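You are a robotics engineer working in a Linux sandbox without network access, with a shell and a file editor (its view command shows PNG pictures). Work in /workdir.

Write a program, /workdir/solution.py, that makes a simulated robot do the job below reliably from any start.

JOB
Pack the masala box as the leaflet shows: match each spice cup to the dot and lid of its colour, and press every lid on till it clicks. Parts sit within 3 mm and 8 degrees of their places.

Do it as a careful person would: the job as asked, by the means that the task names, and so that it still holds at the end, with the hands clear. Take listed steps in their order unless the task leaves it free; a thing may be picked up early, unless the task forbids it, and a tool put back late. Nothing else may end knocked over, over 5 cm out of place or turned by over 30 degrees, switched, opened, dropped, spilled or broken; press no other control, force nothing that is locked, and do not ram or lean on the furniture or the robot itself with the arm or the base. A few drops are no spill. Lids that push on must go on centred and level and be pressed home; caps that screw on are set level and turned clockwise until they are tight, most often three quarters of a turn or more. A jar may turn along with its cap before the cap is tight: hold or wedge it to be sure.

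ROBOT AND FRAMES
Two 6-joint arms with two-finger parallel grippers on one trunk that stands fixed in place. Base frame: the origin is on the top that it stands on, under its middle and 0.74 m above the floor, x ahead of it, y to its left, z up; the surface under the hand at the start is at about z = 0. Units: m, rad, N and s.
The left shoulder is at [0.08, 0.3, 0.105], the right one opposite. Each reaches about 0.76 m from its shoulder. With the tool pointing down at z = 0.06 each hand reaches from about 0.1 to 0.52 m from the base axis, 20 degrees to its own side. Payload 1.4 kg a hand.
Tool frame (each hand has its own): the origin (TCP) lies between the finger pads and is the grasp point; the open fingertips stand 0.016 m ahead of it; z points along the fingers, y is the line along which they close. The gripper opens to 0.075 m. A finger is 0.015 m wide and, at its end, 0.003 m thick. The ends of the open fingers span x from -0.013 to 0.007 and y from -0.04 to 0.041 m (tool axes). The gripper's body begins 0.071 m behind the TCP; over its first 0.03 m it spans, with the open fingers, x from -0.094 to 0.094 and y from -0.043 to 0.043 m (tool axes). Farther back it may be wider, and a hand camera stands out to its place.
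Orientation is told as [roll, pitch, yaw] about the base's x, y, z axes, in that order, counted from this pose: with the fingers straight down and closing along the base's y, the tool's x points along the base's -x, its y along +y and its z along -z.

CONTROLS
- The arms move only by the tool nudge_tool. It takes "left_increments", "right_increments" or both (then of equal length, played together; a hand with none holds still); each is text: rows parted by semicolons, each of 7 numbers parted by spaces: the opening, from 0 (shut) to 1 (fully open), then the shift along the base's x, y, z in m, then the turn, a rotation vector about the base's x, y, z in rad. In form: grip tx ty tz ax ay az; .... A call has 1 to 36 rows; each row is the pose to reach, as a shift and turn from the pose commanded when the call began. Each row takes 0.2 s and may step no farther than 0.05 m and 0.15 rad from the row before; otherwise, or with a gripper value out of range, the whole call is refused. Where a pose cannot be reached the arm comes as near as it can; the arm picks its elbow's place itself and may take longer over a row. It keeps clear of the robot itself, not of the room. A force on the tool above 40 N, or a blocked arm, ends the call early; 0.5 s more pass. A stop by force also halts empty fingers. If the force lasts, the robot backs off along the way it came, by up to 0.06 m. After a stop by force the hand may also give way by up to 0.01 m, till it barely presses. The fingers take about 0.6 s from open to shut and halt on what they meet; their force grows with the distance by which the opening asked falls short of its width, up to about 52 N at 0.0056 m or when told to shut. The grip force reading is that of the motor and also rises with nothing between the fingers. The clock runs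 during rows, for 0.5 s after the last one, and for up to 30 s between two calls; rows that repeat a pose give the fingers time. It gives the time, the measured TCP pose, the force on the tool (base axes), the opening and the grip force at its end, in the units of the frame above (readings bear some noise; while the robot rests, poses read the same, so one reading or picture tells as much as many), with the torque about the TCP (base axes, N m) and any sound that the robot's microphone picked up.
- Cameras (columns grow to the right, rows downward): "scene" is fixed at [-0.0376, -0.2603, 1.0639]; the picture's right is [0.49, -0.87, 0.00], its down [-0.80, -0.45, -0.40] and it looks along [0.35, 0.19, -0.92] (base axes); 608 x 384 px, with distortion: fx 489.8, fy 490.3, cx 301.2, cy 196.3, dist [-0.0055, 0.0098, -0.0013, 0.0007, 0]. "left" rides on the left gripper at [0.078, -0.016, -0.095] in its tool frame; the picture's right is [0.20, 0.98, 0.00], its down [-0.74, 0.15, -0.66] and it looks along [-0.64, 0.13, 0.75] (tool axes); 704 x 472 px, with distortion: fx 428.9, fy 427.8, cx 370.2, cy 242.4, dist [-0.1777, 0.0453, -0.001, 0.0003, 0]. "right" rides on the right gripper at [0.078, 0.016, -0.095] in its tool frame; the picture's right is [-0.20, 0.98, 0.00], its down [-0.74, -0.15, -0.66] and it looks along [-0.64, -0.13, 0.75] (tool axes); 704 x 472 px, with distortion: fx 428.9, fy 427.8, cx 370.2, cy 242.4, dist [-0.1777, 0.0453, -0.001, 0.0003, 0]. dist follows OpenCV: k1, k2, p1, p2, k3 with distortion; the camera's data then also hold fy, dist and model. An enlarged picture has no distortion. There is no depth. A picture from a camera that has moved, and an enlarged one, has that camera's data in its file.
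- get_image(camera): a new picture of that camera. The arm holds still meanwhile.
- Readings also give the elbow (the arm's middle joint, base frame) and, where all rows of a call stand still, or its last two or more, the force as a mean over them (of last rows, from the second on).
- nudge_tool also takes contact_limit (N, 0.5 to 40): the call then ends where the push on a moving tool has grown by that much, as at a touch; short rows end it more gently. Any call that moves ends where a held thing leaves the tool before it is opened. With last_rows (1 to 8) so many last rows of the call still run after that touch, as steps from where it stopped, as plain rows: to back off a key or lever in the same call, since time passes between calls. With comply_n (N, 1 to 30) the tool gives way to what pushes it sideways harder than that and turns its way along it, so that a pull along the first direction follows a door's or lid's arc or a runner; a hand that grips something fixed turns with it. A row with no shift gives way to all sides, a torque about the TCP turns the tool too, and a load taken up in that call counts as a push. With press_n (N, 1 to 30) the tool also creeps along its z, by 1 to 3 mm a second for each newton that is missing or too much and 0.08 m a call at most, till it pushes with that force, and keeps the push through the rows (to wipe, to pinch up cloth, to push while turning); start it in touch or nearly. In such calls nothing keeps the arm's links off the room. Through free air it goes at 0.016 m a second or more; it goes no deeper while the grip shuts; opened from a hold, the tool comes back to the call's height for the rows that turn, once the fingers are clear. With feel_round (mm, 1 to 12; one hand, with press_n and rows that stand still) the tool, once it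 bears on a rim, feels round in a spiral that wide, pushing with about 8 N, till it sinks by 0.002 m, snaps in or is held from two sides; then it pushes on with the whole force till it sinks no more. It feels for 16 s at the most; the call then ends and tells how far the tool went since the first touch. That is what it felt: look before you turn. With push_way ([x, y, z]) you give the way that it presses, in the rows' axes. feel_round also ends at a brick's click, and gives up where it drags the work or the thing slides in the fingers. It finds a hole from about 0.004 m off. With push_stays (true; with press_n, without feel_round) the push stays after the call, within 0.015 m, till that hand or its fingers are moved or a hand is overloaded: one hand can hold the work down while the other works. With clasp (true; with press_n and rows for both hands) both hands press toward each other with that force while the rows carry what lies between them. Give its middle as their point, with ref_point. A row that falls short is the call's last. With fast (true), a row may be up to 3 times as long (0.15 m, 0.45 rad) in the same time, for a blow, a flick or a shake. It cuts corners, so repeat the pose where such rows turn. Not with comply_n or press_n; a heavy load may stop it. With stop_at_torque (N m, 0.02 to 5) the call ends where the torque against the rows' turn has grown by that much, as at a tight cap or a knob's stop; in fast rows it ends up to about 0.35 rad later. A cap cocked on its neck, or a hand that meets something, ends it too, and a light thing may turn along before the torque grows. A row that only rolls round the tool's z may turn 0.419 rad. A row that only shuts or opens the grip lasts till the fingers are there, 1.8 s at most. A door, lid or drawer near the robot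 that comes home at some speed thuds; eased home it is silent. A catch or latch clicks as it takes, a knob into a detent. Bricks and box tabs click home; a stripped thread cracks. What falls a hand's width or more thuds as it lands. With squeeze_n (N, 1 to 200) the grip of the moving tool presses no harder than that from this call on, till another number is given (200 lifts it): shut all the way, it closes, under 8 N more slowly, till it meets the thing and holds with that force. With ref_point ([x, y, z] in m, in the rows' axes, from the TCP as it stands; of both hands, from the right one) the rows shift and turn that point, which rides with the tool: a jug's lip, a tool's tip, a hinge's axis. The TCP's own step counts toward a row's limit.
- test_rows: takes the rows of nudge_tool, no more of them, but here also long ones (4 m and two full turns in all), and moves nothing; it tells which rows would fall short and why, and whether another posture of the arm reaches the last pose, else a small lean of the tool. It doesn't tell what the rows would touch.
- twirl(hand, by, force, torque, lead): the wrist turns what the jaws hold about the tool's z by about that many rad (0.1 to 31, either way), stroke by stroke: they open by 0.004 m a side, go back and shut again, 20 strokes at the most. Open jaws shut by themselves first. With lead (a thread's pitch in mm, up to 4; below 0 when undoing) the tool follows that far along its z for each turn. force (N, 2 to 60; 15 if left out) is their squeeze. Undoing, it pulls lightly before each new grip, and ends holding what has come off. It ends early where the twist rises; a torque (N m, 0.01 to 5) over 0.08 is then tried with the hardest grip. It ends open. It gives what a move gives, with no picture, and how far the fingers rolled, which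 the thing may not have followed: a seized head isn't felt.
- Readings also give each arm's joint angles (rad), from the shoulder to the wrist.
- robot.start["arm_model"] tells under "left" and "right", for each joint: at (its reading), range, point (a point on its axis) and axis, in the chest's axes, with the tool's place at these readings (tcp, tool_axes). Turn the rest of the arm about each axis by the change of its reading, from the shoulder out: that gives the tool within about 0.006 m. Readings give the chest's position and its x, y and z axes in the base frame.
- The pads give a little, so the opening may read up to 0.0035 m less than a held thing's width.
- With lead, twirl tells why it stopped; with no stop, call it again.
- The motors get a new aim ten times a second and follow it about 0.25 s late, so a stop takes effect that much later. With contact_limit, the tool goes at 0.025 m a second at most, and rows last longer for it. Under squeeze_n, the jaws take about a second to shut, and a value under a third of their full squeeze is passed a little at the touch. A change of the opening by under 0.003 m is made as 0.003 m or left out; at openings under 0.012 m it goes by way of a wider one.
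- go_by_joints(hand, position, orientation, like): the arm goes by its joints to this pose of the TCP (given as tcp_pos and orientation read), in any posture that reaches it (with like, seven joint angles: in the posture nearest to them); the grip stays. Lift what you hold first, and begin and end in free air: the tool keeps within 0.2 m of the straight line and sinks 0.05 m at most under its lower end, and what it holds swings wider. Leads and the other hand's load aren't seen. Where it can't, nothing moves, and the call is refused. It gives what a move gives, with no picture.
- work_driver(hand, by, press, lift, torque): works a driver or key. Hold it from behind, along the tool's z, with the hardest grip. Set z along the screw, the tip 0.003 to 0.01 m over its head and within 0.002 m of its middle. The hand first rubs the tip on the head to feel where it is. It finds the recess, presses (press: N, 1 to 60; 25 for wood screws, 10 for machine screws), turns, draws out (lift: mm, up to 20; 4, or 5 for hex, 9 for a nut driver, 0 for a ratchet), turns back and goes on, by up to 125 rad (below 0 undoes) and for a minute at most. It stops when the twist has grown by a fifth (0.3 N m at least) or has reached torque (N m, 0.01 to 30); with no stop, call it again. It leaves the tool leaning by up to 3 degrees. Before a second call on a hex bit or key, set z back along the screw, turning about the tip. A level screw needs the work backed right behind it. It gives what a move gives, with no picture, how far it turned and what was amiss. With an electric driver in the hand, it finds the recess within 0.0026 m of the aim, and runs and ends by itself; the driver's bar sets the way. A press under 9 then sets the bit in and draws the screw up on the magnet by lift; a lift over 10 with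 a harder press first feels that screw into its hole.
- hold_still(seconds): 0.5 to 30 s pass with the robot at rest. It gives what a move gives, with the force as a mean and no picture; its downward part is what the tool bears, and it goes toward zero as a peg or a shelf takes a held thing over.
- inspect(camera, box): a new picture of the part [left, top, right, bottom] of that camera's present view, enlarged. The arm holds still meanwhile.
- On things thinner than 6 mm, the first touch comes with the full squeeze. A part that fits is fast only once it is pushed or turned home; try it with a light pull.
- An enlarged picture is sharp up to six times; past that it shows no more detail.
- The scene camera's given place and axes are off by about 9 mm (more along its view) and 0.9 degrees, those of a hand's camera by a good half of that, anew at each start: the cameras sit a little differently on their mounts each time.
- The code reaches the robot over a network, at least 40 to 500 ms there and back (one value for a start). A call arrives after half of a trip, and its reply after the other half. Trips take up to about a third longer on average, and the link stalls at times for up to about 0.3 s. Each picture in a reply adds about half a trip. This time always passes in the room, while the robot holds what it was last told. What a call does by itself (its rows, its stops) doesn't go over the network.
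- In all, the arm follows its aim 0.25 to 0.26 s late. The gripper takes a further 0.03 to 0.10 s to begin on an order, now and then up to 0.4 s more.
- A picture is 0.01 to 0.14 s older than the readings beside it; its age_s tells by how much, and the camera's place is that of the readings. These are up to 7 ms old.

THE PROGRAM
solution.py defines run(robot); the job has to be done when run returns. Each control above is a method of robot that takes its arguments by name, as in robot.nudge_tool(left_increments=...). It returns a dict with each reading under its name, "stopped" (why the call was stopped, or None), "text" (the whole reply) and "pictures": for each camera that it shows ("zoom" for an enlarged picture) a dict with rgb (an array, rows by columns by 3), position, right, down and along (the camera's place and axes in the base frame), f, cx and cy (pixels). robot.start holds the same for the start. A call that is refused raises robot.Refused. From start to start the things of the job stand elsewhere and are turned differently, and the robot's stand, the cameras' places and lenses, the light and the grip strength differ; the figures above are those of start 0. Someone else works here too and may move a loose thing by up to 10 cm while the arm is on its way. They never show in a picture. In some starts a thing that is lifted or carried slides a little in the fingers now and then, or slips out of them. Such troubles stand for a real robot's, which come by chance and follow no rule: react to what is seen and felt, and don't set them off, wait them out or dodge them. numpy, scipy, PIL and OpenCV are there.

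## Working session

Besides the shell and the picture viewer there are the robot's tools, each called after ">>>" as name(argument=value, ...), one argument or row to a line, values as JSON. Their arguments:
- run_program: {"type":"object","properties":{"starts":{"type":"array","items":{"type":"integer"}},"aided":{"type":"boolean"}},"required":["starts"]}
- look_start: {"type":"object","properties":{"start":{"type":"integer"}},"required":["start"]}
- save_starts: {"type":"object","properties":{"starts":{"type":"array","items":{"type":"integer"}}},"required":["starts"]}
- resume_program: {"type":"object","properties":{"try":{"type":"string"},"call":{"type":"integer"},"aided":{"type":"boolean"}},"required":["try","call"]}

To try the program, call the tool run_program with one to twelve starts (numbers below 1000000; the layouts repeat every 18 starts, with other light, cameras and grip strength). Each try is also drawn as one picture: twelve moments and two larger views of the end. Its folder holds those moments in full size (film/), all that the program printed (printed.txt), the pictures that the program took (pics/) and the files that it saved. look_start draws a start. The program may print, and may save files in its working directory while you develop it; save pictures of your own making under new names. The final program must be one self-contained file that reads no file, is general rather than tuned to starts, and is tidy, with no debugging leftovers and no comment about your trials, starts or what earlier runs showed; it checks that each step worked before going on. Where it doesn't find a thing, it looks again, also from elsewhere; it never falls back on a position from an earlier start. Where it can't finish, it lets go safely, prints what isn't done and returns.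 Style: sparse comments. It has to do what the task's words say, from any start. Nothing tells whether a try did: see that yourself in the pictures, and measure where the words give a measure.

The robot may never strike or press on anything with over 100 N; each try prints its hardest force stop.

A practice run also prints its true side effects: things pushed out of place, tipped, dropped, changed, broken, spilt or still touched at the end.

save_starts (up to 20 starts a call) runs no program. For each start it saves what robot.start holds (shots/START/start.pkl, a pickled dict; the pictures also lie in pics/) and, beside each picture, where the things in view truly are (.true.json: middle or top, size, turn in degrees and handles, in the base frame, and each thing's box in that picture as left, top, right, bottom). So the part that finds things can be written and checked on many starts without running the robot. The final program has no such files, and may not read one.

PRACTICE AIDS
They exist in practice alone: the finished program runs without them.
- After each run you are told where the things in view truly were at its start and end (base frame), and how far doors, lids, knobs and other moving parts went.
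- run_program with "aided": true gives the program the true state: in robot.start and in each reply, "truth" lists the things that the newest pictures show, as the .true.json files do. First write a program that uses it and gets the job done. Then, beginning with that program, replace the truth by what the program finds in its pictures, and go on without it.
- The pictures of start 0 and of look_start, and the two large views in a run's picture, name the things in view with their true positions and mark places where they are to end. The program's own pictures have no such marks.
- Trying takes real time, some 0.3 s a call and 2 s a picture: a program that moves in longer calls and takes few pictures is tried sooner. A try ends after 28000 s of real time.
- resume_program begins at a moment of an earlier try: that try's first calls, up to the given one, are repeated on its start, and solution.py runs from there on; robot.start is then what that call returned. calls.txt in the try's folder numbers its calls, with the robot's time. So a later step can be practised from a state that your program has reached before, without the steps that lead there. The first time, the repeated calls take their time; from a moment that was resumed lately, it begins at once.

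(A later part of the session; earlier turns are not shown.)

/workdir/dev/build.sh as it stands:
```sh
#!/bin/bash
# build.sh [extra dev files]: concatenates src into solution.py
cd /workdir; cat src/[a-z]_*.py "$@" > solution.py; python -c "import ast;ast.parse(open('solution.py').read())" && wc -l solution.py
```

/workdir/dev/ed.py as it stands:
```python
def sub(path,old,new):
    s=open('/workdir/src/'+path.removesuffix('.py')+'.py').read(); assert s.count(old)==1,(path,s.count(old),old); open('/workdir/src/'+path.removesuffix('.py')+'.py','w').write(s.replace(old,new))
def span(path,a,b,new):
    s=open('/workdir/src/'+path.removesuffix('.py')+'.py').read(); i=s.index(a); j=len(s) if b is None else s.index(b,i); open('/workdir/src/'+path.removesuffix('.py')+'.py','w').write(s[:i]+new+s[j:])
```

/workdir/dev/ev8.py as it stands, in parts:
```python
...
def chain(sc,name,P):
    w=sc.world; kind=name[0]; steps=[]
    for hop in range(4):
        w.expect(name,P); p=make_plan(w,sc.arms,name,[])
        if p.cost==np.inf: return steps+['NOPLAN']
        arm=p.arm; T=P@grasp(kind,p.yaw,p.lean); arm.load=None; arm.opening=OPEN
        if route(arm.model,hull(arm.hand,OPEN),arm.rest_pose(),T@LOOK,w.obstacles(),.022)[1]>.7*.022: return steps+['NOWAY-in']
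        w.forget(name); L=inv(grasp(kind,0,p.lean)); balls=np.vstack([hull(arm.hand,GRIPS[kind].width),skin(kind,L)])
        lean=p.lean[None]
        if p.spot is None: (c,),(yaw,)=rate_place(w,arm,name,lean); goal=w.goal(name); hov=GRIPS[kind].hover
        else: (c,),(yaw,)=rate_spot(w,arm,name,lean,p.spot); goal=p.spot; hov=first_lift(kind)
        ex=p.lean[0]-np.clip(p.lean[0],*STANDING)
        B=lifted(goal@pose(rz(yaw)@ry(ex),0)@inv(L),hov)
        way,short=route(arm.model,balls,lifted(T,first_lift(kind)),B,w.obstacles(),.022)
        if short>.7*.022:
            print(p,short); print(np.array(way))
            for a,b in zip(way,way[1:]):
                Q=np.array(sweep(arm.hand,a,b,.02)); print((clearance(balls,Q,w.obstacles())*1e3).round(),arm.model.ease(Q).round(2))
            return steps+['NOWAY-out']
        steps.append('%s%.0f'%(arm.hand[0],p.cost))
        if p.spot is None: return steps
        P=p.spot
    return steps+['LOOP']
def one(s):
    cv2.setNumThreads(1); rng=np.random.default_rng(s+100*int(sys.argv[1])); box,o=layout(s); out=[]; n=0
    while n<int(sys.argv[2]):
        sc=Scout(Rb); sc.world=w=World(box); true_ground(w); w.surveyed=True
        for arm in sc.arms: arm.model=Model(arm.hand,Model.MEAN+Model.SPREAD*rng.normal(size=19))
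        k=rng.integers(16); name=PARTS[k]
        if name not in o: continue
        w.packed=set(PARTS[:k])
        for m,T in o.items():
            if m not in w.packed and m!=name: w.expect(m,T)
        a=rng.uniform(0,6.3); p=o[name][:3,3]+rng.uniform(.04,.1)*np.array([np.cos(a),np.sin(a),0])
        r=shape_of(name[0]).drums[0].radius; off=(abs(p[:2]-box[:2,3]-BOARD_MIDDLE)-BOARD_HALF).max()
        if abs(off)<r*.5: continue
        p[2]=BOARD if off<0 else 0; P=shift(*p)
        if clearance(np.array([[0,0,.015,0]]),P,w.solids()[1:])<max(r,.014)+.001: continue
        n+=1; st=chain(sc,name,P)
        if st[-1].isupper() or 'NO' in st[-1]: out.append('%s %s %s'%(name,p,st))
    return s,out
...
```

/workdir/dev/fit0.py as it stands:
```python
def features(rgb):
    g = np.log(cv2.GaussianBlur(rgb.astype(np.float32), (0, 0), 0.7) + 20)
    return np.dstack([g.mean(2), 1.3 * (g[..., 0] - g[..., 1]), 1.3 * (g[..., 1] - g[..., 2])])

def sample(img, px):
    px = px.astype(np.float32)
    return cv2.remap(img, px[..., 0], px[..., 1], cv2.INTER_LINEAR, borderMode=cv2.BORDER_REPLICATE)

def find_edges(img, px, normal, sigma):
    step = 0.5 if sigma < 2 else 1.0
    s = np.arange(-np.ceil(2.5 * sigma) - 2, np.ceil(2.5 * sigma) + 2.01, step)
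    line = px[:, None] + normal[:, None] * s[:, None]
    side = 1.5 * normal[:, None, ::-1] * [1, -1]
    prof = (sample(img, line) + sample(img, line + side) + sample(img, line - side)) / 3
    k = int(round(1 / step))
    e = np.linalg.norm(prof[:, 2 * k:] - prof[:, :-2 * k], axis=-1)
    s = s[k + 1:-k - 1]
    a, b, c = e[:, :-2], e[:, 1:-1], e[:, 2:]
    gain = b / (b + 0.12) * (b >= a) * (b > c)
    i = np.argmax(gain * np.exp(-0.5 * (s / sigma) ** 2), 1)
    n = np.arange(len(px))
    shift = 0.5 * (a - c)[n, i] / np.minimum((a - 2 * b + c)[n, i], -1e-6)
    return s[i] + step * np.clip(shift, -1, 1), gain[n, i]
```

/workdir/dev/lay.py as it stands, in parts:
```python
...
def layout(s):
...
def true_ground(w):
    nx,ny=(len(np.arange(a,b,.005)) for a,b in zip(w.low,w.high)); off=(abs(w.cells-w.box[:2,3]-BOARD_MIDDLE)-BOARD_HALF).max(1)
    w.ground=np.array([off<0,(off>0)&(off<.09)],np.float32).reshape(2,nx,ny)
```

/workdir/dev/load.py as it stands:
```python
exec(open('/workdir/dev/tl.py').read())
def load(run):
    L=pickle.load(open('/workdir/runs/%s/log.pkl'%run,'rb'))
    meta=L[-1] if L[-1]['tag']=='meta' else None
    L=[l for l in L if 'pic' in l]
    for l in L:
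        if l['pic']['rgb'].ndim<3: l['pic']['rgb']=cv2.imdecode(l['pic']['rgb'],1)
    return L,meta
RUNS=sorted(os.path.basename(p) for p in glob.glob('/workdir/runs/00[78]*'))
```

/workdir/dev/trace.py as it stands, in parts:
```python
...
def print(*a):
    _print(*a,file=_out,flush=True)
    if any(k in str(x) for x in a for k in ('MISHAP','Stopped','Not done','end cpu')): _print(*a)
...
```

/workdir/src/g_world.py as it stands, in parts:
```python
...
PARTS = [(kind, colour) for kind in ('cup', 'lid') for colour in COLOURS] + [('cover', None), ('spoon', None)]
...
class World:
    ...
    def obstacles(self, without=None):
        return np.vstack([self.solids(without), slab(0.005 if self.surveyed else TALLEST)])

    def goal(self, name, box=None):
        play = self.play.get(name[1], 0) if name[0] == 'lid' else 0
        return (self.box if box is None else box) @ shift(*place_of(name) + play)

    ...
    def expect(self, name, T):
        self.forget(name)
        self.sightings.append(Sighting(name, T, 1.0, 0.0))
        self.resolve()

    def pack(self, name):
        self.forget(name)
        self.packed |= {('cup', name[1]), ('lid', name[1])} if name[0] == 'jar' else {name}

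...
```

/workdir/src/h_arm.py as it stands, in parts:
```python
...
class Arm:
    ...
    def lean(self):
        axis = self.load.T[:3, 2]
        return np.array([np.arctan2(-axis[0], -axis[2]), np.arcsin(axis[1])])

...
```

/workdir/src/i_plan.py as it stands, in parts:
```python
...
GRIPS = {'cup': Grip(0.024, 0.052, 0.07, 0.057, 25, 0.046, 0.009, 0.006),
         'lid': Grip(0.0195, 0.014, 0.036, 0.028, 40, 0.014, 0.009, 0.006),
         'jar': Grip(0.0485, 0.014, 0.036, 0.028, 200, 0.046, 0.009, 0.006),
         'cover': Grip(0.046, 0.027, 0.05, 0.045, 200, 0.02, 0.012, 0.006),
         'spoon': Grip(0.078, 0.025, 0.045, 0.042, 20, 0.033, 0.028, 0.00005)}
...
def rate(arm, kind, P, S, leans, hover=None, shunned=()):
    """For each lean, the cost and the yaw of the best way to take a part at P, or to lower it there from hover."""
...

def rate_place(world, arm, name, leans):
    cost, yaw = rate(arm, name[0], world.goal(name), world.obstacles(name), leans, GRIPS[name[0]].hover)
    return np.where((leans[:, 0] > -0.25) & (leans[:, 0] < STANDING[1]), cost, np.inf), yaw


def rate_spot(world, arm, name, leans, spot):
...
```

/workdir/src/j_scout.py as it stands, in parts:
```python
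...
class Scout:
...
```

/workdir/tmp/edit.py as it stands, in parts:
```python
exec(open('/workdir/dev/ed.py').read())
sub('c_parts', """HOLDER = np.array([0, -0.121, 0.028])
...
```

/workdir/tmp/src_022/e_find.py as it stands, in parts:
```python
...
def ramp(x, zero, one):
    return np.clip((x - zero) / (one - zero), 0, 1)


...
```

```bash
cd /workdir; cat > dev/ev10.py <<'EOF'
# plans on the true layouts: relays and leans
src=open('/workdir/dev/ev8.py').read().split('def one(')[0].replace("steps.append('%s%.0f'%(arm.hand[0],p.cost))","steps.append('%s%.0f'%(arm.hand[0],np.degrees(p.lean[0])))")
exec(src)
def one(s):
    cv2.setNumThreads(1); box,o=layout(s); out=[]
    sc=Scout(Rb); sc.world=w=World(box); true_ground(w); w.surveyed=True
    for m,T in o.items(): w.expect(m,T)
    for name in PARTS:
        if name in o: out.append('>'.join(chain(sc,name,o[name])))
        else: out.append('-')
        w.pack(name)
    return s,out
for s,out in Pool(2).imap(one,range(18)): print('%2d'%s,*out[:7],'|',*out[7:14],'|',*out[14:],flush=True)
EOF
head -5 dev/lab.py; time python dev/ev10.py
```

```text
# camera pose of every picture from the upright things and the box dots
exec(open('/workdir/dev/load.py').read())
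for f in sorted(glob.glob('/workdir/src/[a-z]_*.py')): exec(compile(open(f).read(),f,'exec'))
NAME=dict(turmeric='yellow',chilli='red',fennel='green',salt='white',mustard='black',cumin='blue',coriander='orange')
def things(run):
 0 l26 l13>r13 l13>r20 r20 l20 l13 l-20>r13 | r13 r13 r13 r20 r13 r32 r13 | r13 r12
 1 r26 l13>r13 r32 r13 l32 r13 r32 | r13 r13 r13 r13 r13 r20 - | r13 r12
 2 l13 l26 l26 r26 l20 r52>l13 l13 | l13 r13 r-8 r20 l13 l13 l13 | r13 r12
 3 l20 l26 l52>r26 r32 l13 l13 l20 | r13 r13 r20 r26 r20 l13 r13 | r20 r12
 4 l26 l13>r13 l13>r20 r26 l20 l13 - | r13 l13>r13 r-8 r26 r13 l13 r32 | r13 r12
 5 r32 l13>r13 r13 r20 l26 r20 r32 | r13 l13>r13 r13 r20 r13 l20 r13 | r13 r12
 6 r26 l13>r13 l13>r13 r13 l20 r13 r32 | r13 r13 r13 r13 r13 l13 r5 | r13 r12
 7 r26 l13>r13 l20>r20 r13 l32 r13 r20 | r13 r20 r13 r13 r-8 r26 r13 | r20 -
 8 l13 l13 l20 l20 l20 l13 l13 | l13 l13 l13 l13 l13 l13 l13 | l32 l12
 9 l13 l26 l26 l20 l20 - l13 | l13 l20 r13 r20 l13 l13 r13 | r13 r12
10 r26 r13 l13>r20 r13 l32 r13 r32 | r13 r13 r13 r13 r13 l32 r13 | r20 -
11 - l13>r13 r32 r13 l32 r13 r20 | r13 r13 r13 r13 r13 r26 r13 | r20 r12
12 r26 l13>r13 l13>r20 r13 l32 r13 r32 | r13 r13 r13 r13 r13 l32 r13 | r13 r12
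13 r26 r32 r32 r13 l32 r13 r13 | r13 l13>r13 r13 r13 r13 l32 r13 | r20 -
14 l26 l13>r13 l13>r20 r26 l20 l13 l32 | r13 r20 r13 r20 r13 l-8 r13 | r13 r12
15 - r13 l13>r20 - r13 r13 r32 | r13 r13 r13 r13 r13 l32 r13 | r13 r12
16 l26 l13>r13 l52>r20 r26 l20 l13 l32 | r13 r13 r-8 r20 r13 l13 r13 | r13 r12
17 l26 l13>r13 l13>r20 r26 l20 l13 r32 | r13 r20 r13 r20 l20 r13 - | r13 r12
real	0m45.257s
user	1m15.367s
sys	0m2.682s
```

```bash
cd /workdir; python - <<'EOF'
exec(open('dev/ed.py').read())
sub('i_plan','''def rate_place(world, arm, name, leans):
    cost, yaw = rate(arm, name[0], world.goal(name), world.obstacles(name), leans, GRIPS[name[0]].hover)
''','''def rate_place(world, arm, name, leans):
    """A hand that leans far over tends to shove the box as it presses a lid."""
    cost, yaw = rate(arm, name[0], world.goal(name), world.obstacles(name), leans, GRIPS[name[0]].hover)
    cost += 4 * (name[0] == 'lid') * ramp(leans[:, 0], 0.48, 0.55)
''')
EOF
time python dev/ev10.py
```

```text
 0 l26 l13>r13 l13>r20 r20 l20 l13 l-20>r13 | r13 r13 r13 r20 r13 l-8 r13 | r13 r12
 1 r26 l13>r13 r32 r13 l32 r13 r32 | r13 r13 r13 r13 r13 r20 - | r13 r12
 2 l13 l26 l26 r26 l20 r52>l13 l13 | l13 r13 r-8 r20 l13 l13 l13 | r13 r12
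 3 l20 l26 l52>r26 r32 l13 l13 l20 | r13 r13 r20 r26 r20 l13 r13 | r20 r12
 4 l26 l13>r13 l13>r20 r26 l20 l13 - | r13 l13>r13 r-8 r26 r13 l13 r32>r13 | r13 r12
 5 r32 l13>r13 r13 r20 l26 r20 r32 | r13 l13>r13 r13 r20 r13 l20 r13 | r13 r12
 6 r26 l13>r13 l13>r13 r13 l20 r13 r32 | r13 r13 r13 r13 r13 l13 r5 | r13 r12
 7 r26 l13>r13 l20>r20 r13 l32 r13 r20 | r13 r20 r13 r13 r-8 r26 r13 | r20 -
 8 l13 l13 l20 l20 l20 l13 l13 | l13 l13 l13 l13 l13 l13 l13 | l32 l12
 9 l13 l26 l26 l20 l20 - l13 | l13 l20 r13 r20 l13 l13 r13 | r13 r12
10 r26 r13 l13>r20 r13 l32 r13 r32 | r13 r13 r13 r13 r13 l26 r13 | r20 -
11 - l13>r13 r32 r13 l32 r13 r20 | r13 r13 r13 r13 r13 r26 r13 | r20 r12
12 r26 l13>r13 l13>r20 r13 l32 r13 r32 | r13 r13 r13 r13 r13 l26 r13 | r13 r12
13 r26 r32 r32 r13 l32 r13 r13 | r13 l13>r13 r13 r13 r13 l26 r13 | r20 -
14 l26 l13>r13 l13>r20 r26 l20 l13 l32 | r13 r20 r13 r20 r13 l-8 r13 | r13 r12
15 - r13 l13>r20 - r13 r13 r32 | r13 r13 r13 r13 r13 l26 r13 | r13 r12
16 l26 l13>r13 l52>r20 r26 l20 l13 l32 | r13 r13 r-8 r20 r13 l13 r13 | r13 r12
17 l26 l13>r13 l13>r20 r26 l20 l13 r32 | r13 r20 r13 r20 l20 r13 - | r13 r12
real	0m40.401s
user	1m13.908s
sys	0m2.543s
```

```bash
cd /workdir; cat > dev/leans2.py <<'EOF'
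import sys,glob,re,numpy as np,pickle,os
rows=[]
for f in sorted(sum([glob.glob('/workdir/runs/%s_start*/trace.txt'%g) for g in sys.argv[1:]],[])):
    t=open(f).read().split('\n'); L=pickle.load(open(os.path.dirname(f)+'/log.pkl','rb'))[0]
    for j,l in enumerate(t):
        m=re.search(r'load (\w+) .*lean \[\s*(-?[\d.]+)',l)
        if m: kind,lean=m.group(1),float(m.group(2))
        if 'heard: snap' in l and kind=='lid':
            i=int(re.search(r'#(\d+)',l).group(1)); c,k,r=L[i-1][:3]; h='left' if 'left_increments' in k else 'right'
            p=np.array(r[h+'_tcp_pos']); rad=np.hypot(p[0]-.06,p[1]-(.3 if h=='left' else -.3))
            b=next((x for x in t[j:] if ' box q' in x),''); m=re.search(r'\[(.*)\]',b)
            if m:
                v=np.array(m.group(1).split(),float); rows.append((rad,lean,np.hypot(v[3],v[4]),h,f.split('/')[-2]))
rows.sort(reverse=True)
for r in rows:
    if r[0]>.47 or r[1]>23: print('%.3f %.0f %.1f %s %s'%r)
EOF
python dev/leans2.py 019 020 030
```

```text
0.569 33 0.5 left 019_start58
0.569 33 3.7 left 030_start310
0.568 33 0.9 left 020_start112
0.538 34 12.3 left 030_start303
0.536 32 2.1 left 020_start103
0.536 32 0.6 left 019_start69
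0.535 32 0.5 left 020_start105
0.535 32 1.8 left 030_start301
0.534 32 2.2 left 030_start213
0.528 26 1.4 right 019_start57
0.528 26 0.8 right 030_start309
0.527 26 2.1 right 020_start111
0.509 27 0.4 right 030_start309
0.507 27 0.6 right 019_start57
0.506 26 1.3 right 020_start111
0.502 20 1.0 right 020_start107
0.502 20 0.7 left 019_start77
0.502 21 0.7 right 030_start305
0.502 20 0.4 right 019_start71
0.500 21 1.3 right 020_start106
0.500 20 1.9 right 030_start304
0.499 26 0.9 right 019_start58
0.498 20 2.6 right 020_start104
0.497 20 2.3 right 030_start302
0.497 20 1.2 right 030_start310
0.496 20 1.4 right 030_start306
0.496 20 1.4 right 020_start112
0.495 19 0.3 right 019_start54
0.494 19 0.3 right 020_start108
0.493 19 0.7 right 019_start57
0.492 20 2.0 right 020_start111
0.491 20 0.4 right 030_start309
0.479 20 0.8 left 020_start104
0.478 14 0.9 right 020_start107
0.478 20 0.6 left 030_start302
0.477 13 0.3 right 019_start71
0.476 14 0.4 right 030_start305
0.475 13 1.7 right 030_start311
0.474 11 0.4 right 019_start77
0.474 14 1.0 right 020_start106
0.473 13 0.6 left 020_start110
0.473 12 0.5 right 030_start304
0.471 14 1.5 right 020_start112
0.471 13 0.3 right 030_start305
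0.471 13 0.9 right 019_start71
0.471 14 0.3 left 030_start308
0.471 14 0.1 right 019_start54
0.471 14 0.6 right 019_start58
0.471 13 2.0 right 020_start107
0.470 13 0.8 right 030_start310
0.470 13 2.5 right 020_start108
0.470 13 0.9 left 019_start74
0.376 32 6.1 right 030_start310
0.371 32 1.3 right 019_start58
0.369 32 0.6 right 020_start112
0.354 32 2.9 right 020_start102
0.354 32 1.0 right 019_start66
```

```bash
cd /workdir; dev/build.sh dev/trace.py
```

```text
1837 solution.py
```

>>> run_program(
  starts=[401,402,403,404,405,406,407,408,409,410,411,412],
)

```text
start 401: the program ran to its end; ended at 733 s after 464 calls; force stops 0; side effects: none; picture: runs/035_start401/film.png
truly, at the start (base frame, m): turmeric cup middle [0.495, 0.05, 0.03], turned -90.0 degrees; chilli cup middle [0.433, 0.257, 0.03], turned -50.0 degrees; fennel cup middle [0.204, 0.113, 0.025], turned -141.0 degrees; salt cup middle [0.413, 0.056, 0.03], turned 115.0 degrees; mustard cup middle [0.538, 0.256, 0.03], turned 5.0 degrees; cumin cup middle [0.319, 0.122, 0.03], turned 107.0 degrees; coriander cup middle [0.4, 0.14, 0.03], turned -90.0 degrees; spice spoon middle [0.271, -0.48, 0.059], turned -90.0 degrees; spice cup lid middle [0.265, -0.12, 0.025], turned -90.0 degrees; spice cup lid middle [0.503, 0.16, 0.025], turned -16.0 degrees; spice cup lid middle [0.265, -0.3, 0.025], turned -90.0 degrees; spice cup lid middle [0.21, -0.521, 0.019], turned 91.0 degrees; spice cup lid middle [0.265, -0.21, 0.025], turned -90.0 degrees; spice cup lid middle [0.247, 0.208, 0.025], turned -89.0 degrees; spice cup lid middle [0.278, -0.011, 0.025], turned 100.0 degrees; masala box lid middle [0.428, -0.4, 0.042], turned -90.0 degrees
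truly, at the end (base frame, m): turmeric cup middle [0.432, -0.12, 0.034], turned -102.0 degrees; chilli cup middle [0.432, -0.183, 0.034], turned -125.0 degrees; fennel cup middle [0.487, -0.152, 0.034], turned 167.0 degrees; salt cup middle [0.487, -0.089, 0.034], turned 119.0 degrees; mustard cup middle [0.432, -0.057, 0.034], turned -63.0 degrees; cumin cup middle [0.377, -0.089, 0.034], turned 42.0 degrees; coriander cup middle [0.377, -0.152, 0.034], turned -117.0 degrees; spice spoon middle [0.431, -0.242, 0.063], turned -90.0 degrees; spice cup lid middle [0.432, -0.12, 0.058], turned -107.0 degrees; spice cup lid middle [0.432, -0.183, 0.058], turned -65.0 degrees; spice cup lid middle [0.487, -0.152, 0.058], turned -57.0 degrees; spice cup lid middle [0.487, -0.089, 0.058], turned 170.0 degrees; spice cup lid middle [0.432, -0.057, 0.058], turned -78.0 degrees; spice cup lid middle [0.377, -0.089, 0.058], turned -131.0 degrees; spice cup lid middle [0.377, -0.152, 0.058], turned 70.0 degrees; masala box lid middle [0.431, -0.12, 0.073], turned -48.0 degrees
 733.1 end cpu 88 pics 106 calls 446 packed 16

start 402: the program ran to its end; ended at 690 s after 458 calls; force stops 0; side effects: none; picture: runs/035_start402/film.png
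truly, at the start (base frame, m): turmeric cup middle [0.445, 0.05, 0.03], turned -90.0 degrees; chilli cup middle [0.35, 0.23, 0.03], turned -90.0 degrees; fennel cup middle [0.445, 0.14, 0.03], turned -90.0 degrees; salt cup middle [0.35, 0.05, 0.03], turned -90.0 degrees; mustard cup middle [0.456, 0.275, 0.03], turned -141.0 degrees; cumin cup middle [0.255, 0.05, 0.03], turned -90.0 degrees; coriander cup middle [0.377, 0.157, 0.03], turned 97.0 degrees; spice cup lid middle [0.215, -0.12, 0.025], turned -90.0 degrees; spice cup lid middle [0.217, 0.135, 0.025], turned 106.0 degrees; spice cup lid middle [0.215, -0.3, 0.025], turned -90.0 degrees; spice cup lid middle [0.222, -0.384, 0.025], turned 8.0 degrees; spice cup lid middle [0.217, -0.199, 0.025], turned 77.0 degrees; spice cup lid middle [0.242, 0.272, 0.025], turned 124.0 degrees; spice cup lid middle [0.159, -0.014, 0.022], turned -32.0 degrees; masala box lid middle [0.378, -0.4, 0.042], turned -90.0 degrees; masala box middle [0.38, -0.134, 0.032], turned -90.0 degrees
truly, at the end (base frame, m): turmeric cup middle [0.38, -0.119, 0.034], turned -111.0 degrees; chilli cup middle [0.381, -0.183, 0.034], turned -143.0 degrees; fennel cup middle [0.435, -0.15, 0.034], turned 117.0 degrees; salt cup middle [0.436, -0.088, 0.034], turned -100.0 degrees; mustard cup middle [0.381, -0.056, 0.034], turned 154.0 degrees; cumin cup middle [0.327, -0.088, 0.034], turned -44.0 degrees; coriander cup middle [0.326, -0.151, 0.034], turned 72.0 degrees; spice spoon middle [0.381, -0.241, 0.063], turned -89.0 degrees; spice cup lid middle [0.38, -0.119, 0.058], turned -112.0 degrees; spice cup lid middle [0.381, -0.183, 0.058], turned 58.0 degrees; spice cup lid middle [0.435, -0.15, 0.058], turned -40.0 degrees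; spice cup lid middle [0.436, -0.088, 0.058], turned 85.0 degrees; spice cup lid middle [0.381, -0.056, 0.058], turned 102.0 degrees; spice cup lid middle [0.327, -0.088, 0.058], turned 52.0 degrees; spice cup lid middle [0.326, -0.151, 0.058], turned -54.0 degrees; masala box lid middle [0.381, -0.12, 0.073], turned -44.0 degrees
 689.4 end cpu 88 pics 101 calls 441 packed 16

start 403: the program ran to its end; ended at 696 s after 472 calls; force stops 0; side effects: none; picture: runs/035_start403/film.png
truly, at the start (base frame, m): turmeric cup middle [0.495, 0.0, 0.03], turned -90.0 degrees; chilli cup middle [0.356, 0.226, 0.03], turned -2.0 degrees; fennel cup middle [0.52, 0.136, 0.03], turned 75.0 degrees; salt cup middle [0.412, -0.01, 0.03], turned -163.0 degrees; mustard cup middle [0.533, 0.246, 0.025], turned 22.0 degrees; cumin cup middle [0.224, 0.064, 0.03], turned 1.0 degrees; coriander cup middle [0.207, 0.192, 0.026], turned 95.0 degrees; spice cup lid middle [0.207, -0.162, 0.021], turned -47.0 degrees; spice cup lid middle [0.304, 0.124, 0.025], turned 171.0 degrees; spice cup lid middle [0.231, -0.407, 0.025], turned 28.0 degrees; spice cup lid middle [0.207, -0.496, 0.021], turned -98.0 degrees; spice cup lid middle [0.215, -0.269, 0.024], turned -64.0 degrees; spice cup lid middle [0.411, 0.095, 0.025], turned 22.0 degrees; spice cup lid middle [0.209, -0.021, 0.022], turned 16.0 degrees; masala box lid middle [0.456, -0.546, 0.04], turned 24.0 degrees; masala box middle [0.43, -0.184, 0.032], turned -90.0 degrees
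truly, at the end (base frame, m): turmeric cup middle [0.432, -0.17, 0.034], turned -106.0 degrees; chilli cup middle [0.432, -0.233, 0.034], turned -18.0 degrees; fennel cup middle [0.486, -0.202, 0.034], turned -23.0 degrees; salt cup middle [0.487, -0.139, 0.034], turned -161.0 degrees; mustard cup middle [0.433, -0.107, 0.034], turned -7.0 degrees; spice spoon middle [0.431, -0.291, 0.063], turned -89.0 degrees; spice cup lid middle [0.432, -0.17, 0.058], turned -52.0 degrees; spice cup lid middle [0.432, -0.233, 0.058], turned 122.0 degrees; spice cup lid middle [0.486, -0.202, 0.058], turned 87.0 degrees; spice cup lid middle [0.487, -0.139, 0.058], turned -16.0 degrees; spice cup lid middle [0.433, -0.107, 0.058], turned -7.0 degrees; spice cup lid middle [0.378, -0.137, 0.058], turned 0.0 degrees; spice cup lid middle [0.377, -0.2, 0.058], turned -29.0 degrees; masala box lid middle [0.431, -0.17, 0.073], turned 76.0 degrees; spice parts board middle [0.38, -0.17, 0.017], turned -90.0 degrees; masala box middle [0.431, -0.184, 0.032], turned -90.0 degrees
 350.5 #211 MISHAP ('cup', 'orange') the robot is in its own way
 695.9 end cpu 81 pics 111 calls 452 packed 16

start 404: the program ran to its end; ended at 52 s after 29 calls; force stops 0; side effects: none; picture: runs/035_start404/film.png
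truly, at the start (base frame, m): turmeric cup middle [0.495, 0.4, 0.03], turned -90.0 degrees; chilli cup middle [0.4, 0.58, 0.03], turned -90.0 degrees; fennel cup middle [0.495, 0.49, 0.03], turned -90.0 degrees; salt cup middle [0.4, 0.4, 0.03], turned -90.0 degrees; mustard cup middle [0.495, 0.58, 0.03], turned -90.0 degrees; cumin cup middle [0.203, 0.509, 0.025], turned 76.0 degrees; coriander cup middle [0.407, 0.51, 0.03], turned 5.0 degrees; spice spoon middle [0.271, -0.13, 0.059], turned -90.0 degrees; spice cup lid middle [0.249, 0.291, 0.025], turned 49.0 degrees; spice cup lid middle [0.313, 0.478, 0.025], turned -172.0 degrees; spice cup lid middle [0.265, 0.05, 0.025], turned -90.0 degrees; spice cup lid middle [0.228, -0.029, 0.025], turned 1.0 degrees; spice cup lid middle [0.273, 0.151, 0.025], turned 83.0 degrees; spice cup lid middle [0.313, 0.588, 0.025], turned -98.0 degrees; spice cup lid middle [0.207, 0.398, 0.021], turned 80.0 degrees; masala box lid middle [0.448, -0.119, 0.042], turned 6.0 degrees
truly, at the end (base frame, m): turmeric cup middle [0.495, 0.4, 0.03], turned -90.0 degrees; chilli cup middle [0.4, 0.58, 0.03], turned -90.0 degrees; fennel cup middle [0.495, 0.49, 0.03], turned -90.0 degrees; salt cup middle [0.4, 0.4, 0.03], turned -90.0 degrees; mustard cup middle [0.495, 0.58, 0.03], turned -90.0 degrees; cumin cup middle [0.203, 0.509, 0.025], turned 76.0 degrees; coriander cup middle [0.407, 0.51, 0.03], turned 5.0 degrees; spice spoon middle [0.271, -0.13, 0.059], turned -90.0 degrees; spice cup lid middle [0.249, 0.291, 0.025], turned 49.0 degrees; spice cup lid middle [0.313, 0.478, 0.025], turned -172.0 degrees; spice cup lid middle [0.265, 0.05, 0.025], turned -90.0 degrees; spice cup lid middle [0.228, -0.029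, 0.025], turned 1.0 degrees; spice cup lid middle [0.273, 0.151, 0.025], turned 83.0 degrees; spice cup lid middle [0.313, 0.588, 0.025], turned -98.0 degrees; spice cup lid middle [0.207, 0.398, 0.021], turned 80.0 degrees; masala box lid middle [0.448, -0.119, 0.042], turned 6.0 degrees
  10.7 #7 MISHAP None the pictures of the box do not agree
  27.9 #17 MISHAP None the pictures of the box do not agree
  45.4 #27 MISHAP None the pictures of the box do not agree
Not done: the yellow cup, the red cup, the green cup, the white cup, the black cup, the blue cup, the orange cup, the yellow lid, the red lid, the green lid, the white lid, the black lid, the blue lid, the orange lid, the glass lid, the spoon. Stopped because of the pictures of the box do not agree.
  52.2 end cpu 4 pics 11 calls 29 packed 0

start 405: the program ran to its end; ended at 654 s after 419 calls; force stops 0; side effects: none; picture: runs/035_start405/film.png
truly, at the start (base frame, m): turmeric cup middle [0.445, 0.15, 0.03], turned -90.0 degrees; chilli cup middle [0.35, 0.33, 0.03], turned -90.0 degrees; fennel cup middle [0.468, 0.241, 0.03], turned 73.0 degrees; salt cup middle [0.363, 0.202, 0.03], turned 140.0 degrees; mustard cup middle [0.445, 0.33, 0.03], turned -90.0 degrees; coriander cup middle [0.193, 0.358, 0.03], turned -86.0 degrees; spice spoon middle [0.221, -0.38, 0.059], turned -90.0 degrees; spice cup lid middle [0.215, -0.02, 0.025], turned -90.0 degrees; spice cup lid middle [0.225, 0.223, 0.025], turned 1.0 degrees; spice cup lid middle [0.189, -0.21, 0.025], turned -83.0 degrees; spice cup lid middle [0.208, -0.307, 0.025], turned -48.0 degrees; spice cup lid middle [0.232, -0.126, 0.025], turned 5.0 degrees; spice cup lid middle [0.267, 0.327, 0.025],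 turned 0.0 degrees; spice cup lid middle [0.178, 0.149, 0.025], turned -175.0 degrees; masala box lid middle [0.449, -0.371, 0.039], turned -179.0 degrees; masala box middle [0.38, -0.034, 0.032], turned -90.0 degrees
truly, at the end (base frame, m): turmeric cup middle [0.382, -0.02, 0.034], turned -119.0 degrees; chilli cup middle [0.382, -0.083, 0.034], turned -178.0 degrees; fennel cup middle [0.436, -0.051, 0.034], turned 67.0 degrees; salt cup middle [0.436, 0.012, 0.034], turned -168.0 degrees; mustard cup middle [0.38, 0.042, 0.034], turned -162.0 degrees; cumin cup middle [0.327, 0.012, 0.034], turned -60.0 degrees; coriander cup middle [0.327, -0.051, 0.034], turned -144.0 degrees; spice spoon middle [0.383, -0.141, 0.063], turned -90.0 degrees; spice cup lid middle [0.382, -0.02, 0.058], turned -74.0 degrees; spice cup lid middle [0.382, -0.083, 0.058], turned -55.0 degrees; spice cup lid middle [0.436, -0.051, 0.058], turned -54.0 degrees; spice cup lid middle [0.436, 0.012, 0.058], turned 76.0 degrees; spice cup lid middle [0.38, 0.042, 0.058], turned 35.0 degrees; spice cup lid middle [0.327, 0.012, 0.058], turned -53.0 degrees; spice cup lid middle [0.327, -0.051, 0.058], turned 151.0 degrees; masala box lid middle [0.381, -0.02, 0.073], turned -119.0 degrees
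 653.7 end cpu 81 pics 97 calls 403 packed 16

start 406: the program ran to its end; ended at 613 s after 442 calls; force stops 0; side effects: none; picture: runs/035_start406/film.png
truly, at the start (base frame, m): turmeric cup middle [0.505, 0.017, 0.03], turned 8.0 degrees; chilli cup middle [0.206, 0.113, 0.026], turned -101.0 degrees; fennel cup middle [0.479, 0.122, 0.03], turned 81.0 degrees; salt cup middle [0.4, 0.0, 0.03], turned -90.0 degrees; mustard cup middle [0.514, 0.209, 0.03], turned 149.0 degrees; cumin cup middle [0.236, 0.008, 0.03], turned -42.0 degrees; coriander cup middle [0.377, 0.171, 0.03], turned 35.0 degrees; spice cup lid middle [0.265, -0.17, 0.025], turned -90.0 degrees; spice cup lid middle [0.37, 0.073, 0.025], turned 9.0 degrees; spice cup lid middle [0.258, -0.368, 0.025], turned 0.0 degrees; spice cup lid middle [0.276, -0.456, 0.025], turned -46.0 degrees; spice cup lid middle [0.265, -0.26, 0.025], turned -90.0 degrees; spice cup lid middle [0.245, 0.243, 0.021], turned 98.0 degrees; spice cup lid middle [0.325, -0.017, 0.025], turned 98.0 degrees; masala box lid middle [0.451, -0.535, 0.041], turned 175.0 degrees; masala box middle [0.43, -0.184, 0.032], turned -90.0 degrees
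truly, at the end (base frame, m): turmeric cup middle [0.432, -0.171, 0.034], turned -8.0 degrees; chilli cup middle [0.432, -0.232, 0.034], turned -73.0 degrees; fennel cup middle [0.487, -0.201, 0.034], turned -15.0 degrees; salt cup middle [0.487, -0.139, 0.034], turned -88.0 degrees; mustard cup middle [0.433, -0.108, 0.034], turned 84.0 degrees; cumin cup middle [0.377, -0.139, 0.034], turned -104.0 degrees; coriander cup middle [0.377, -0.201, 0.034], turned 6.0 degrees; spice spoon middle [0.432, -0.291, 0.063], turned -90.0 degrees; spice cup lid middle [0.432, -0.171, 0.058], turned -102.0 degrees; spice cup lid middle [0.432, -0.232, 0.058], turned -31.0 degrees; spice cup lid middle [0.487, -0.201, 0.058], turned 30.0 degrees; spice cup lid middle [0.487, -0.139, 0.058], turned 3.0 degrees; spice cup lid middle [0.433, -0.108, 0.058], turned -77.0 degrees; spice cup lid middle [0.377, -0.139, 0.058], turned 95.0 degrees; spice cup lid middle [0.377, -0.201, 0.058], turned 99.0 degrees; masala box lid middle [0.432, -0.17, 0.073], turned -135.0 degrees
 519.1 #351 MISHAP ('lid', 'orange') it slipped out of the fingers
 612.6 end cpu 86 pics 102 calls 424 packed 16

start 407: the program ran to its end; ended at 710 s after 485 calls; force stops 0; side effects: none; picture: runs/035_start407/film.png
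truly, at the start (base frame, m): turmeric cup middle [0.495, 0.0, 0.03], turned -90.0 degrees; chilli cup middle [0.397, 0.227, 0.03], turned 17.0 degrees; fennel cup middle [0.484, 0.094, 0.03], turned -180.0 degrees; salt cup middle [0.4, 0.0, 0.03], turned -90.0 degrees; mustard cup middle [0.521, 0.19, 0.03], turned -159.0 degrees; cumin cup middle [0.305, 0.0, 0.03], turned -90.0 degrees; coriander cup middle [0.403, 0.076, 0.03], turned -97.0 degrees; spice cup lid middle [0.259, -0.13, 0.025], turned 52.0 degrees; spice cup lid middle [0.29, 0.122, 0.025], turned -118.0 degrees; spice cup lid middle [0.32, -0.352, 0.025], turned 178.0 degrees; spice cup lid middle [0.229, -0.31, 0.025], turned 90.0 degrees; spice cup lid middle [0.224, 0.224, 0.021], turned 48.0 degrees; spice cup lid middle [0.209, -0.017, 0.022], turned 115.0 degrees; masala box lid middle [0.45, -0.548, 0.041], turned -158.0 degrees; masala box middle [0.43, -0.184, 0.032], turned -90.0 degrees; spice parts board middle [0.38, -0.17, 0.017], turned -90.0 degrees
truly, at the end (base frame, m): turmeric cup middle [0.432, -0.17, 0.034], turned -106.0 degrees; chilli cup middle [0.432, -0.233, 0.034], turned -35.0 degrees; cumin cup middle [0.377, -0.139, 0.034], turned -143.0 degrees; coriander cup middle [0.377, -0.202, 0.034], turned -139.0 degrees; spice spoon middle [0.431, -0.291, 0.063], turned -89.0 degrees; spice cup lid middle [0.432, -0.17, 0.058], turned 29.0 degrees; spice cup lid middle [0.432, -0.233, 0.058], turned -170.0 degrees; spice cup lid middle [0.486, -0.201, 0.058], turned -159.0 degrees; spice cup lid middle [0.486, -0.138, 0.058], turned -9.0 degrees; spice cup lid middle [0.432, -0.107, 0.058], turned 154.0 degrees; spice cup lid middle [0.377, -0.139, 0.058], turned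 43.0 degrees; spice cup lid middle [0.377, -0.202, 0.058], turned 71.0 degrees; masala box lid middle [0.431, -0.17, 0.073], turned -107.0 degrees; spice parts board middle [0.38, -0.17, 0.017], turned -90.0 degrees; masala box middle [0.431, -0.185, 0.032], turned -90.0 degrees
 271.8 #158 MISHAP ('cup', 'black') it slipped out of the fingers
 709.6 end cpu 100 pics 112 calls 466 packed 16

start 408: the program ran to its end; ended at 683 s after 444 calls; force stops 0; side effects: none; picture: runs/035_start408/film.png
truly, at the start (base frame, m): turmeric cup middle [0.495, 0.0, 0.03], turned -90.0 degrees; chilli cup middle [0.422, 0.171, 0.03], turned 161.0 degrees; fennel cup middle [0.505, 0.123, 0.03], turned -10.0 degrees; salt cup middle [0.405, -0.013, 0.03], turned -141.0 degrees; mustard cup middle [0.516, 0.246, 0.025], turned 116.0 degrees; cumin cup middle [0.305, 0.0, 0.03], turned -90.0 degrees; coriander cup middle [0.425, 0.094, 0.03], turned 91.0 degrees; spice cup lid middle [0.235, -0.18, 0.025], turned 1.0 degrees; spice cup lid middle [0.229, 0.105, 0.025], turned 101.0 degrees; spice cup lid middle [0.265, -0.35, 0.025], turned -90.0 degrees; spice cup lid middle [0.249, -0.435, 0.025], turned 114.0 degrees; spice cup lid middle [0.221, -0.27, 0.025], turned 115.0 degrees; spice cup lid middle [0.208, -0.098, 0.022], turned -103.0 degrees; masala box lid middle [0.427, -0.531, 0.042], turned 80.0 degrees; masala box middle [0.43, -0.184, 0.032], turned -90.0 degrees; spice parts board middle [0.38, -0.17, 0.017], turned -90.0 degrees
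truly, at the end (base frame, m): turmeric cup middle [0.431, -0.169, 0.034], turned -106.0 degrees; chilli cup middle [0.431, -0.232, 0.034], turned -162.0 degrees; fennel cup middle [0.486, -0.2, 0.034], turned -144.0 degrees; salt cup middle [0.486, -0.138, 0.034], turned -110.0 degrees; mustard cup middle [0.431, -0.106, 0.034], turned 67.0 degrees; cumin cup middle [0.376, -0.139, 0.034], turned -142.0 degrees; coriander cup middle [0.377, -0.202, 0.034], turned 73.0 degrees; spice spoon middle [0.433, -0.291, 0.063], turned -89.0 degrees; spice cup lid middle [0.431, -0.169, 0.058], turned -18.0 degrees; spice cup lid middle [0.431, -0.232, 0.058], turned 42.0 degrees; spice cup lid middle [0.486, -0.2, 0.058], turned -64.0 degrees; spice cup lid middle [0.486, -0.138, 0.058], turned 163.0 degrees; spice cup lid middle [0.431, -0.106, 0.058], turned 164.0 degrees; spice cup lid middle [0.376, -0.139, 0.058], turned 149.0 degrees; spice cup lid middle [0.377, -0.202, 0.058], turned -118.0 degrees; masala box lid middle [0.431, -0.17, 0.073], turned 132.0 degrees
 237.6 #123 MISHAP ('cup', 'white') the hand does not get there
 682.8 end cpu 86 pics 101 calls 426 packed 16

start 409: the program ran to its end; ended at 684 s after 491 calls; force stops 0; side effects: none; picture: runs/035_start409/film.png
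truly, at the start (base frame, m): turmeric cup middle [0.495, 0.0, 0.03], turned -90.0 degrees; chilli cup middle [0.364, 0.169, 0.03], turned 25.0 degrees; fennel cup middle [0.495, 0.09, 0.03], turned -90.0 degrees; salt cup middle [0.414, -0.02, 0.03], turned -139.0 degrees; mustard cup middle [0.449, 0.177, 0.03], turned -75.0 degrees; cumin cup middle [0.235, 0.016, 0.03], turned 11.0 degrees; coriander cup middle [0.235, 0.145, 0.03], turned 32.0 degrees; spice cup lid middle [0.265, -0.17, 0.025], turned -90.0 degrees; spice cup lid middle [0.535, 0.234, 0.02], turned -112.0 degrees; spice cup lid middle [0.265, -0.35, 0.025], turned -90.0 degrees; spice cup lid middle [0.307, -0.43, 0.025], turned 172.0 degrees; spice cup lid middle [0.287, -0.265, 0.025], turned 91.0 degrees; spice cup lid middle [0.236, 0.242, 0.02], turned -100.0 degrees; spice cup lid middle [0.231, -0.077, 0.025], turned -22.0 degrees; masala box lid middle [0.468, -0.523, 0.041], turned -95.0 degrees; masala box middle [0.43, -0.184, 0.032], turned -90.0 degrees
truly, at the end (base frame, m): turmeric cup middle [0.432, -0.171, 0.034], turned -105.0 degrees; chilli cup middle [0.432, -0.233, 0.034], turned 59.0 degrees; fennel cup middle [0.486, -0.203, 0.034], turned -176.0 degrees; salt cup middle [0.486, -0.139, 0.034], turned -146.0 degrees; mustard cup middle [0.431, -0.108, 0.034], turned -136.0 degrees; cumin cup middle [0.377, -0.139, 0.034], turned -54.0 degrees; coriander cup middle [0.377, -0.202, 0.034], turned -29.0 degrees; spice spoon middle [0.431, -0.292, 0.063], turned -88.0 degrees; spice cup lid middle [0.432, -0.171, 0.058], turned -102.0 degrees; spice cup lid middle [0.432, -0.233, 0.058], turned 168.0 degrees; spice cup lid middle [0.486, -0.203, 0.058], turned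 -61.0 degrees; spice cup lid middle [0.486, -0.139, 0.058], turned -141.0 degrees; spice cup lid middle [0.431, -0.108, 0.058], turned 109.0 degrees; spice cup lid middle [0.377, -0.139, 0.058], turned -105.0 degrees; spice cup lid middle [0.377, -0.202, 0.058], turned -54.0 degrees; masala box lid middle [0.431, -0.17, 0.073], turned -48.0 degrees
 684.3 end cpu 86 pics 107 calls 473 packed 16

start 410: the program ran to its end; ended at 694 s after 491 calls; force stops 0; side effects: none; picture: runs/035_start410/film.png
truly, at the start (base frame, m): turmeric cup middle [0.495, 0.1, 0.03], turned -90.0 degrees; chilli cup middle [0.343, 0.27, 0.03], turned 80.0 degrees; fennel cup middle [0.521, 0.226, 0.03], turned -4.0 degrees; salt cup middle [0.4, 0.1, 0.03], turned -90.0 degrees; mustard cup middle [0.502, 0.345, 0.026], turned 44.0 degrees; cumin cup middle [0.326, 0.173, 0.03], turned -111.0 degrees; coriander cup middle [0.4, 0.19, 0.03], turned -90.0 degrees; spice spoon middle [0.271, -0.43, 0.059], turned -90.0 degrees; spice cup lid middle [0.237, -0.072, 0.025], turned -163.0 degrees; spice cup lid middle [0.237, 0.184, 0.025], turned -85.0 degrees; spice cup lid middle [0.265, -0.25, 0.025], turned -90.0 degrees; spice cup lid middle [0.224, -0.345, 0.025], turned 52.0 degrees; spice cup lid middle [0.247, -0.164, 0.025], turned 13.0 degrees; spice cup lid middle [0.207, 0.321, 0.02], turned 100.0 degrees; spice cup lid middle [0.321, 0.083, 0.025], turned -104.0 degrees; masala box lid middle [0.449, -0.456, 0.04], turned -168.0 degrees
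truly, at the end (base frame, m): turmeric cup middle [0.43, -0.069, 0.034], turned -113.0 degrees; chilli cup middle [0.431, -0.132, 0.034], turned 25.0 degrees; fennel cup middle [0.485, -0.101, 0.034], turned -131.0 degrees; salt cup middle [0.486, -0.038, 0.034], turned -87.0 degrees; mustard cup middle [0.43, -0.008, 0.034], turned -67.0 degrees; cumin cup middle [0.375, -0.038, 0.034], turned -91.0 degrees; coriander cup middle [0.377, -0.102, 0.034], turned -176.0 degrees; spice spoon middle [0.431, -0.191, 0.063], turned -90.0 degrees; spice cup lid middle [0.43, -0.069, 0.058], turned 176.0 degrees; spice cup lid middle [0.431, -0.132, 0.058], turned -131.0 degrees; spice cup lid middle [0.485, -0.101, 0.058], turned -80.0 degrees; spice cup lid middle [0.486, -0.038, 0.058], turned 138.0 degrees; spice cup lid middle [0.43, -0.008, 0.058], turned 43.0 degrees; spice cup lid middle [0.375, -0.038, 0.058], turned 106.0 degrees; spice cup lid middle [0.377, -0.102, 0.058], turned -127.0 degrees; masala box lid middle [0.43, -0.07, 0.073], turned -115.0 degrees
 694.4 end cpu 89 pics 105 calls 474 packed 16

start 411: the program ran to its end; ended at 706 s after 477 calls; force stops 0; side effects: none; picture: runs/035_start411/film.png
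truly, at the start (base frame, m): turmeric cup middle [0.482, 0.011, 0.03], turned 138.0 degrees; chilli cup middle [0.332, 0.015, 0.03], turned -93.0 degrees; fennel cup middle [0.475, 0.156, 0.03], turned 154.0 degrees; salt cup middle [0.4, 0.0, 0.03], turned -90.0 degrees; mustard cup middle [0.21, 0.123, 0.027], turned 5.0 degrees; cumin cup middle [0.257, -0.003, 0.03], turned -80.0 degrees; coriander cup middle [0.4, 0.09, 0.03], turned -90.0 degrees; spice cup lid middle [0.265, -0.17, 0.025], turned -90.0 degrees; spice cup lid middle [0.309, 0.111, 0.025], turned 131.0 degrees; spice cup lid middle [0.367, -0.357, 0.025], turned -73.0 degrees; spice cup lid middle [0.227, -0.464, 0.025], turned -29.0 degrees; spice cup lid middle [0.265, -0.26, 0.025], turned -90.0 degrees; spice cup lid middle [0.244, 0.238, 0.022], turned -158.0 degrees; spice cup lid middle [0.25, -0.09, 0.025], turned 111.0 degrees; masala box lid middle [0.432, -0.538, 0.042], turned -5.0 degrees; masala box middle [0.43, -0.184, 0.032], turned -90.0 degrees
truly, at the end (base frame, m): turmeric cup middle [0.431, -0.17, 0.034], turned 121.0 degrees; chilli cup middle [0.431, -0.232, 0.034], turned -41.0 degrees; salt cup middle [0.486, -0.139, 0.034], turned -90.0 degrees; mustard cup middle [0.431, -0.106, 0.034], turned 50.0 degrees; cumin cup middle [0.376, -0.137, 0.034], turned -139.0 degrees; coriander cup middle [0.376, -0.2, 0.034], turned -134.0 degrees; spice spoon middle [0.432, -0.291, 0.063], turned -89.0 degrees; spice cup lid middle [0.431, -0.17, 0.058], turned -102.0 degrees; spice cup lid middle [0.431, -0.232, 0.058], turned 83.0 degrees; spice cup lid middle [0.486, -0.201, 0.058], turned -50.0 degrees; spice cup lid middle [0.486, -0.139, 0.058], turned -15.0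 degrees; spice cup lid middle [0.431, -0.106, 0.058], turned -76.0 degrees; spice cup lid middle [0.376, -0.137, 0.058], turned 176.0 degrees; spice cup lid middle [0.376, -0.2, 0.058], turned 82.0 degrees; masala box lid middle [0.431, -0.17, 0.073], turned 47.0 degrees; spice parts board middle [0.38, -0.17, 0.017], turned -90.0 degrees
 706.4 end cpu 89 pics 107 calls 459 packed 16

start 412: the program ran to its end; ended at 724 s after 420 calls; force stops 0; side effects: none; picture: runs/035_start412/film.png
truly, at the start (base frame, m): turmeric cup middle [0.495, 0.1, 0.03], turned -90.0 degrees; chilli cup middle [0.41, 0.302, 0.03], turned 26.0 degrees; fennel cup middle [0.549, 0.2, 0.027], turned 63.0 degrees; salt cup middle [0.417, 0.097, 0.03], turned -179.0 degrees; mustard cup middle [0.535, 0.323, 0.03], turned -80.0 degrees; cumin cup middle [0.305, 0.1, 0.03], turned -90.0 degrees; coriander cup middle [0.413, 0.201, 0.03], turned 43.0 degrees; spice spoon middle [0.271, -0.43, 0.059], turned -90.0 degrees; spice cup lid middle [0.246, -0.143, 0.025], turned 114.0 degrees; spice cup lid middle [0.21, 0.158, 0.022], turned 77.0 degrees; spice cup lid middle [0.214, -0.238, 0.024], turned -98.0 degrees; spice cup lid middle [0.303, -0.27, 0.025], turned 163.0 degrees; spice cup lid middle [0.215, -0.457, 0.021], turned -160.0 degrees; spice cup lid middle [0.287, 0.264, 0.025], turned -178.0 degrees; spice cup lid middle [0.229, 0.043, 0.025], turned 168.0 degrees; masala box lid middle [0.464, -0.417, 0.041], turned 177.0 degrees
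truly, at the end (base frame, m): turmeric cup middle [0.431, -0.069, 0.034], turned -111.0 degrees; chilli cup middle [0.431, -0.133, 0.034], turned -36.0 degrees; fennel cup middle [0.484, -0.102, 0.034], turned -59.0 degrees; salt cup middle [0.486, -0.038, 0.034], turned -127.0 degrees; mustard cup middle [0.43, -0.006, 0.034], turned -154.0 degrees; cumin cup middle [0.375, -0.039, 0.034], turned -58.0 degrees; coriander cup middle [0.377, -0.102, 0.034], turned -43.0 degrees; spice spoon middle [0.432, -0.192, 0.063], turned -90.0 degrees; spice cup lid middle [0.431, -0.069, 0.058], turned 105.0 degrees; spice cup lid middle [0.431, -0.133, 0.058], turned 68.0 degrees; spice cup lid middle [0.484, -0.102, 0.058], turned 172.0 degrees; spice cup lid middle [0.486, -0.038, 0.058], turned -174.0 degrees; spice cup lid middle [0.43, -0.006, 0.058], turned -86.0 degrees; spice cup lid middle [0.375, -0.039, 0.058], turned 144.0 degrees; spice cup lid middle [0.377, -0.102, 0.058], turned 141.0 degrees; masala box lid middle [0.431, -0.07, 0.073], turned -135.0 degrees
 724.0 end cpu 90 pics 101 calls 403 packed 16
```

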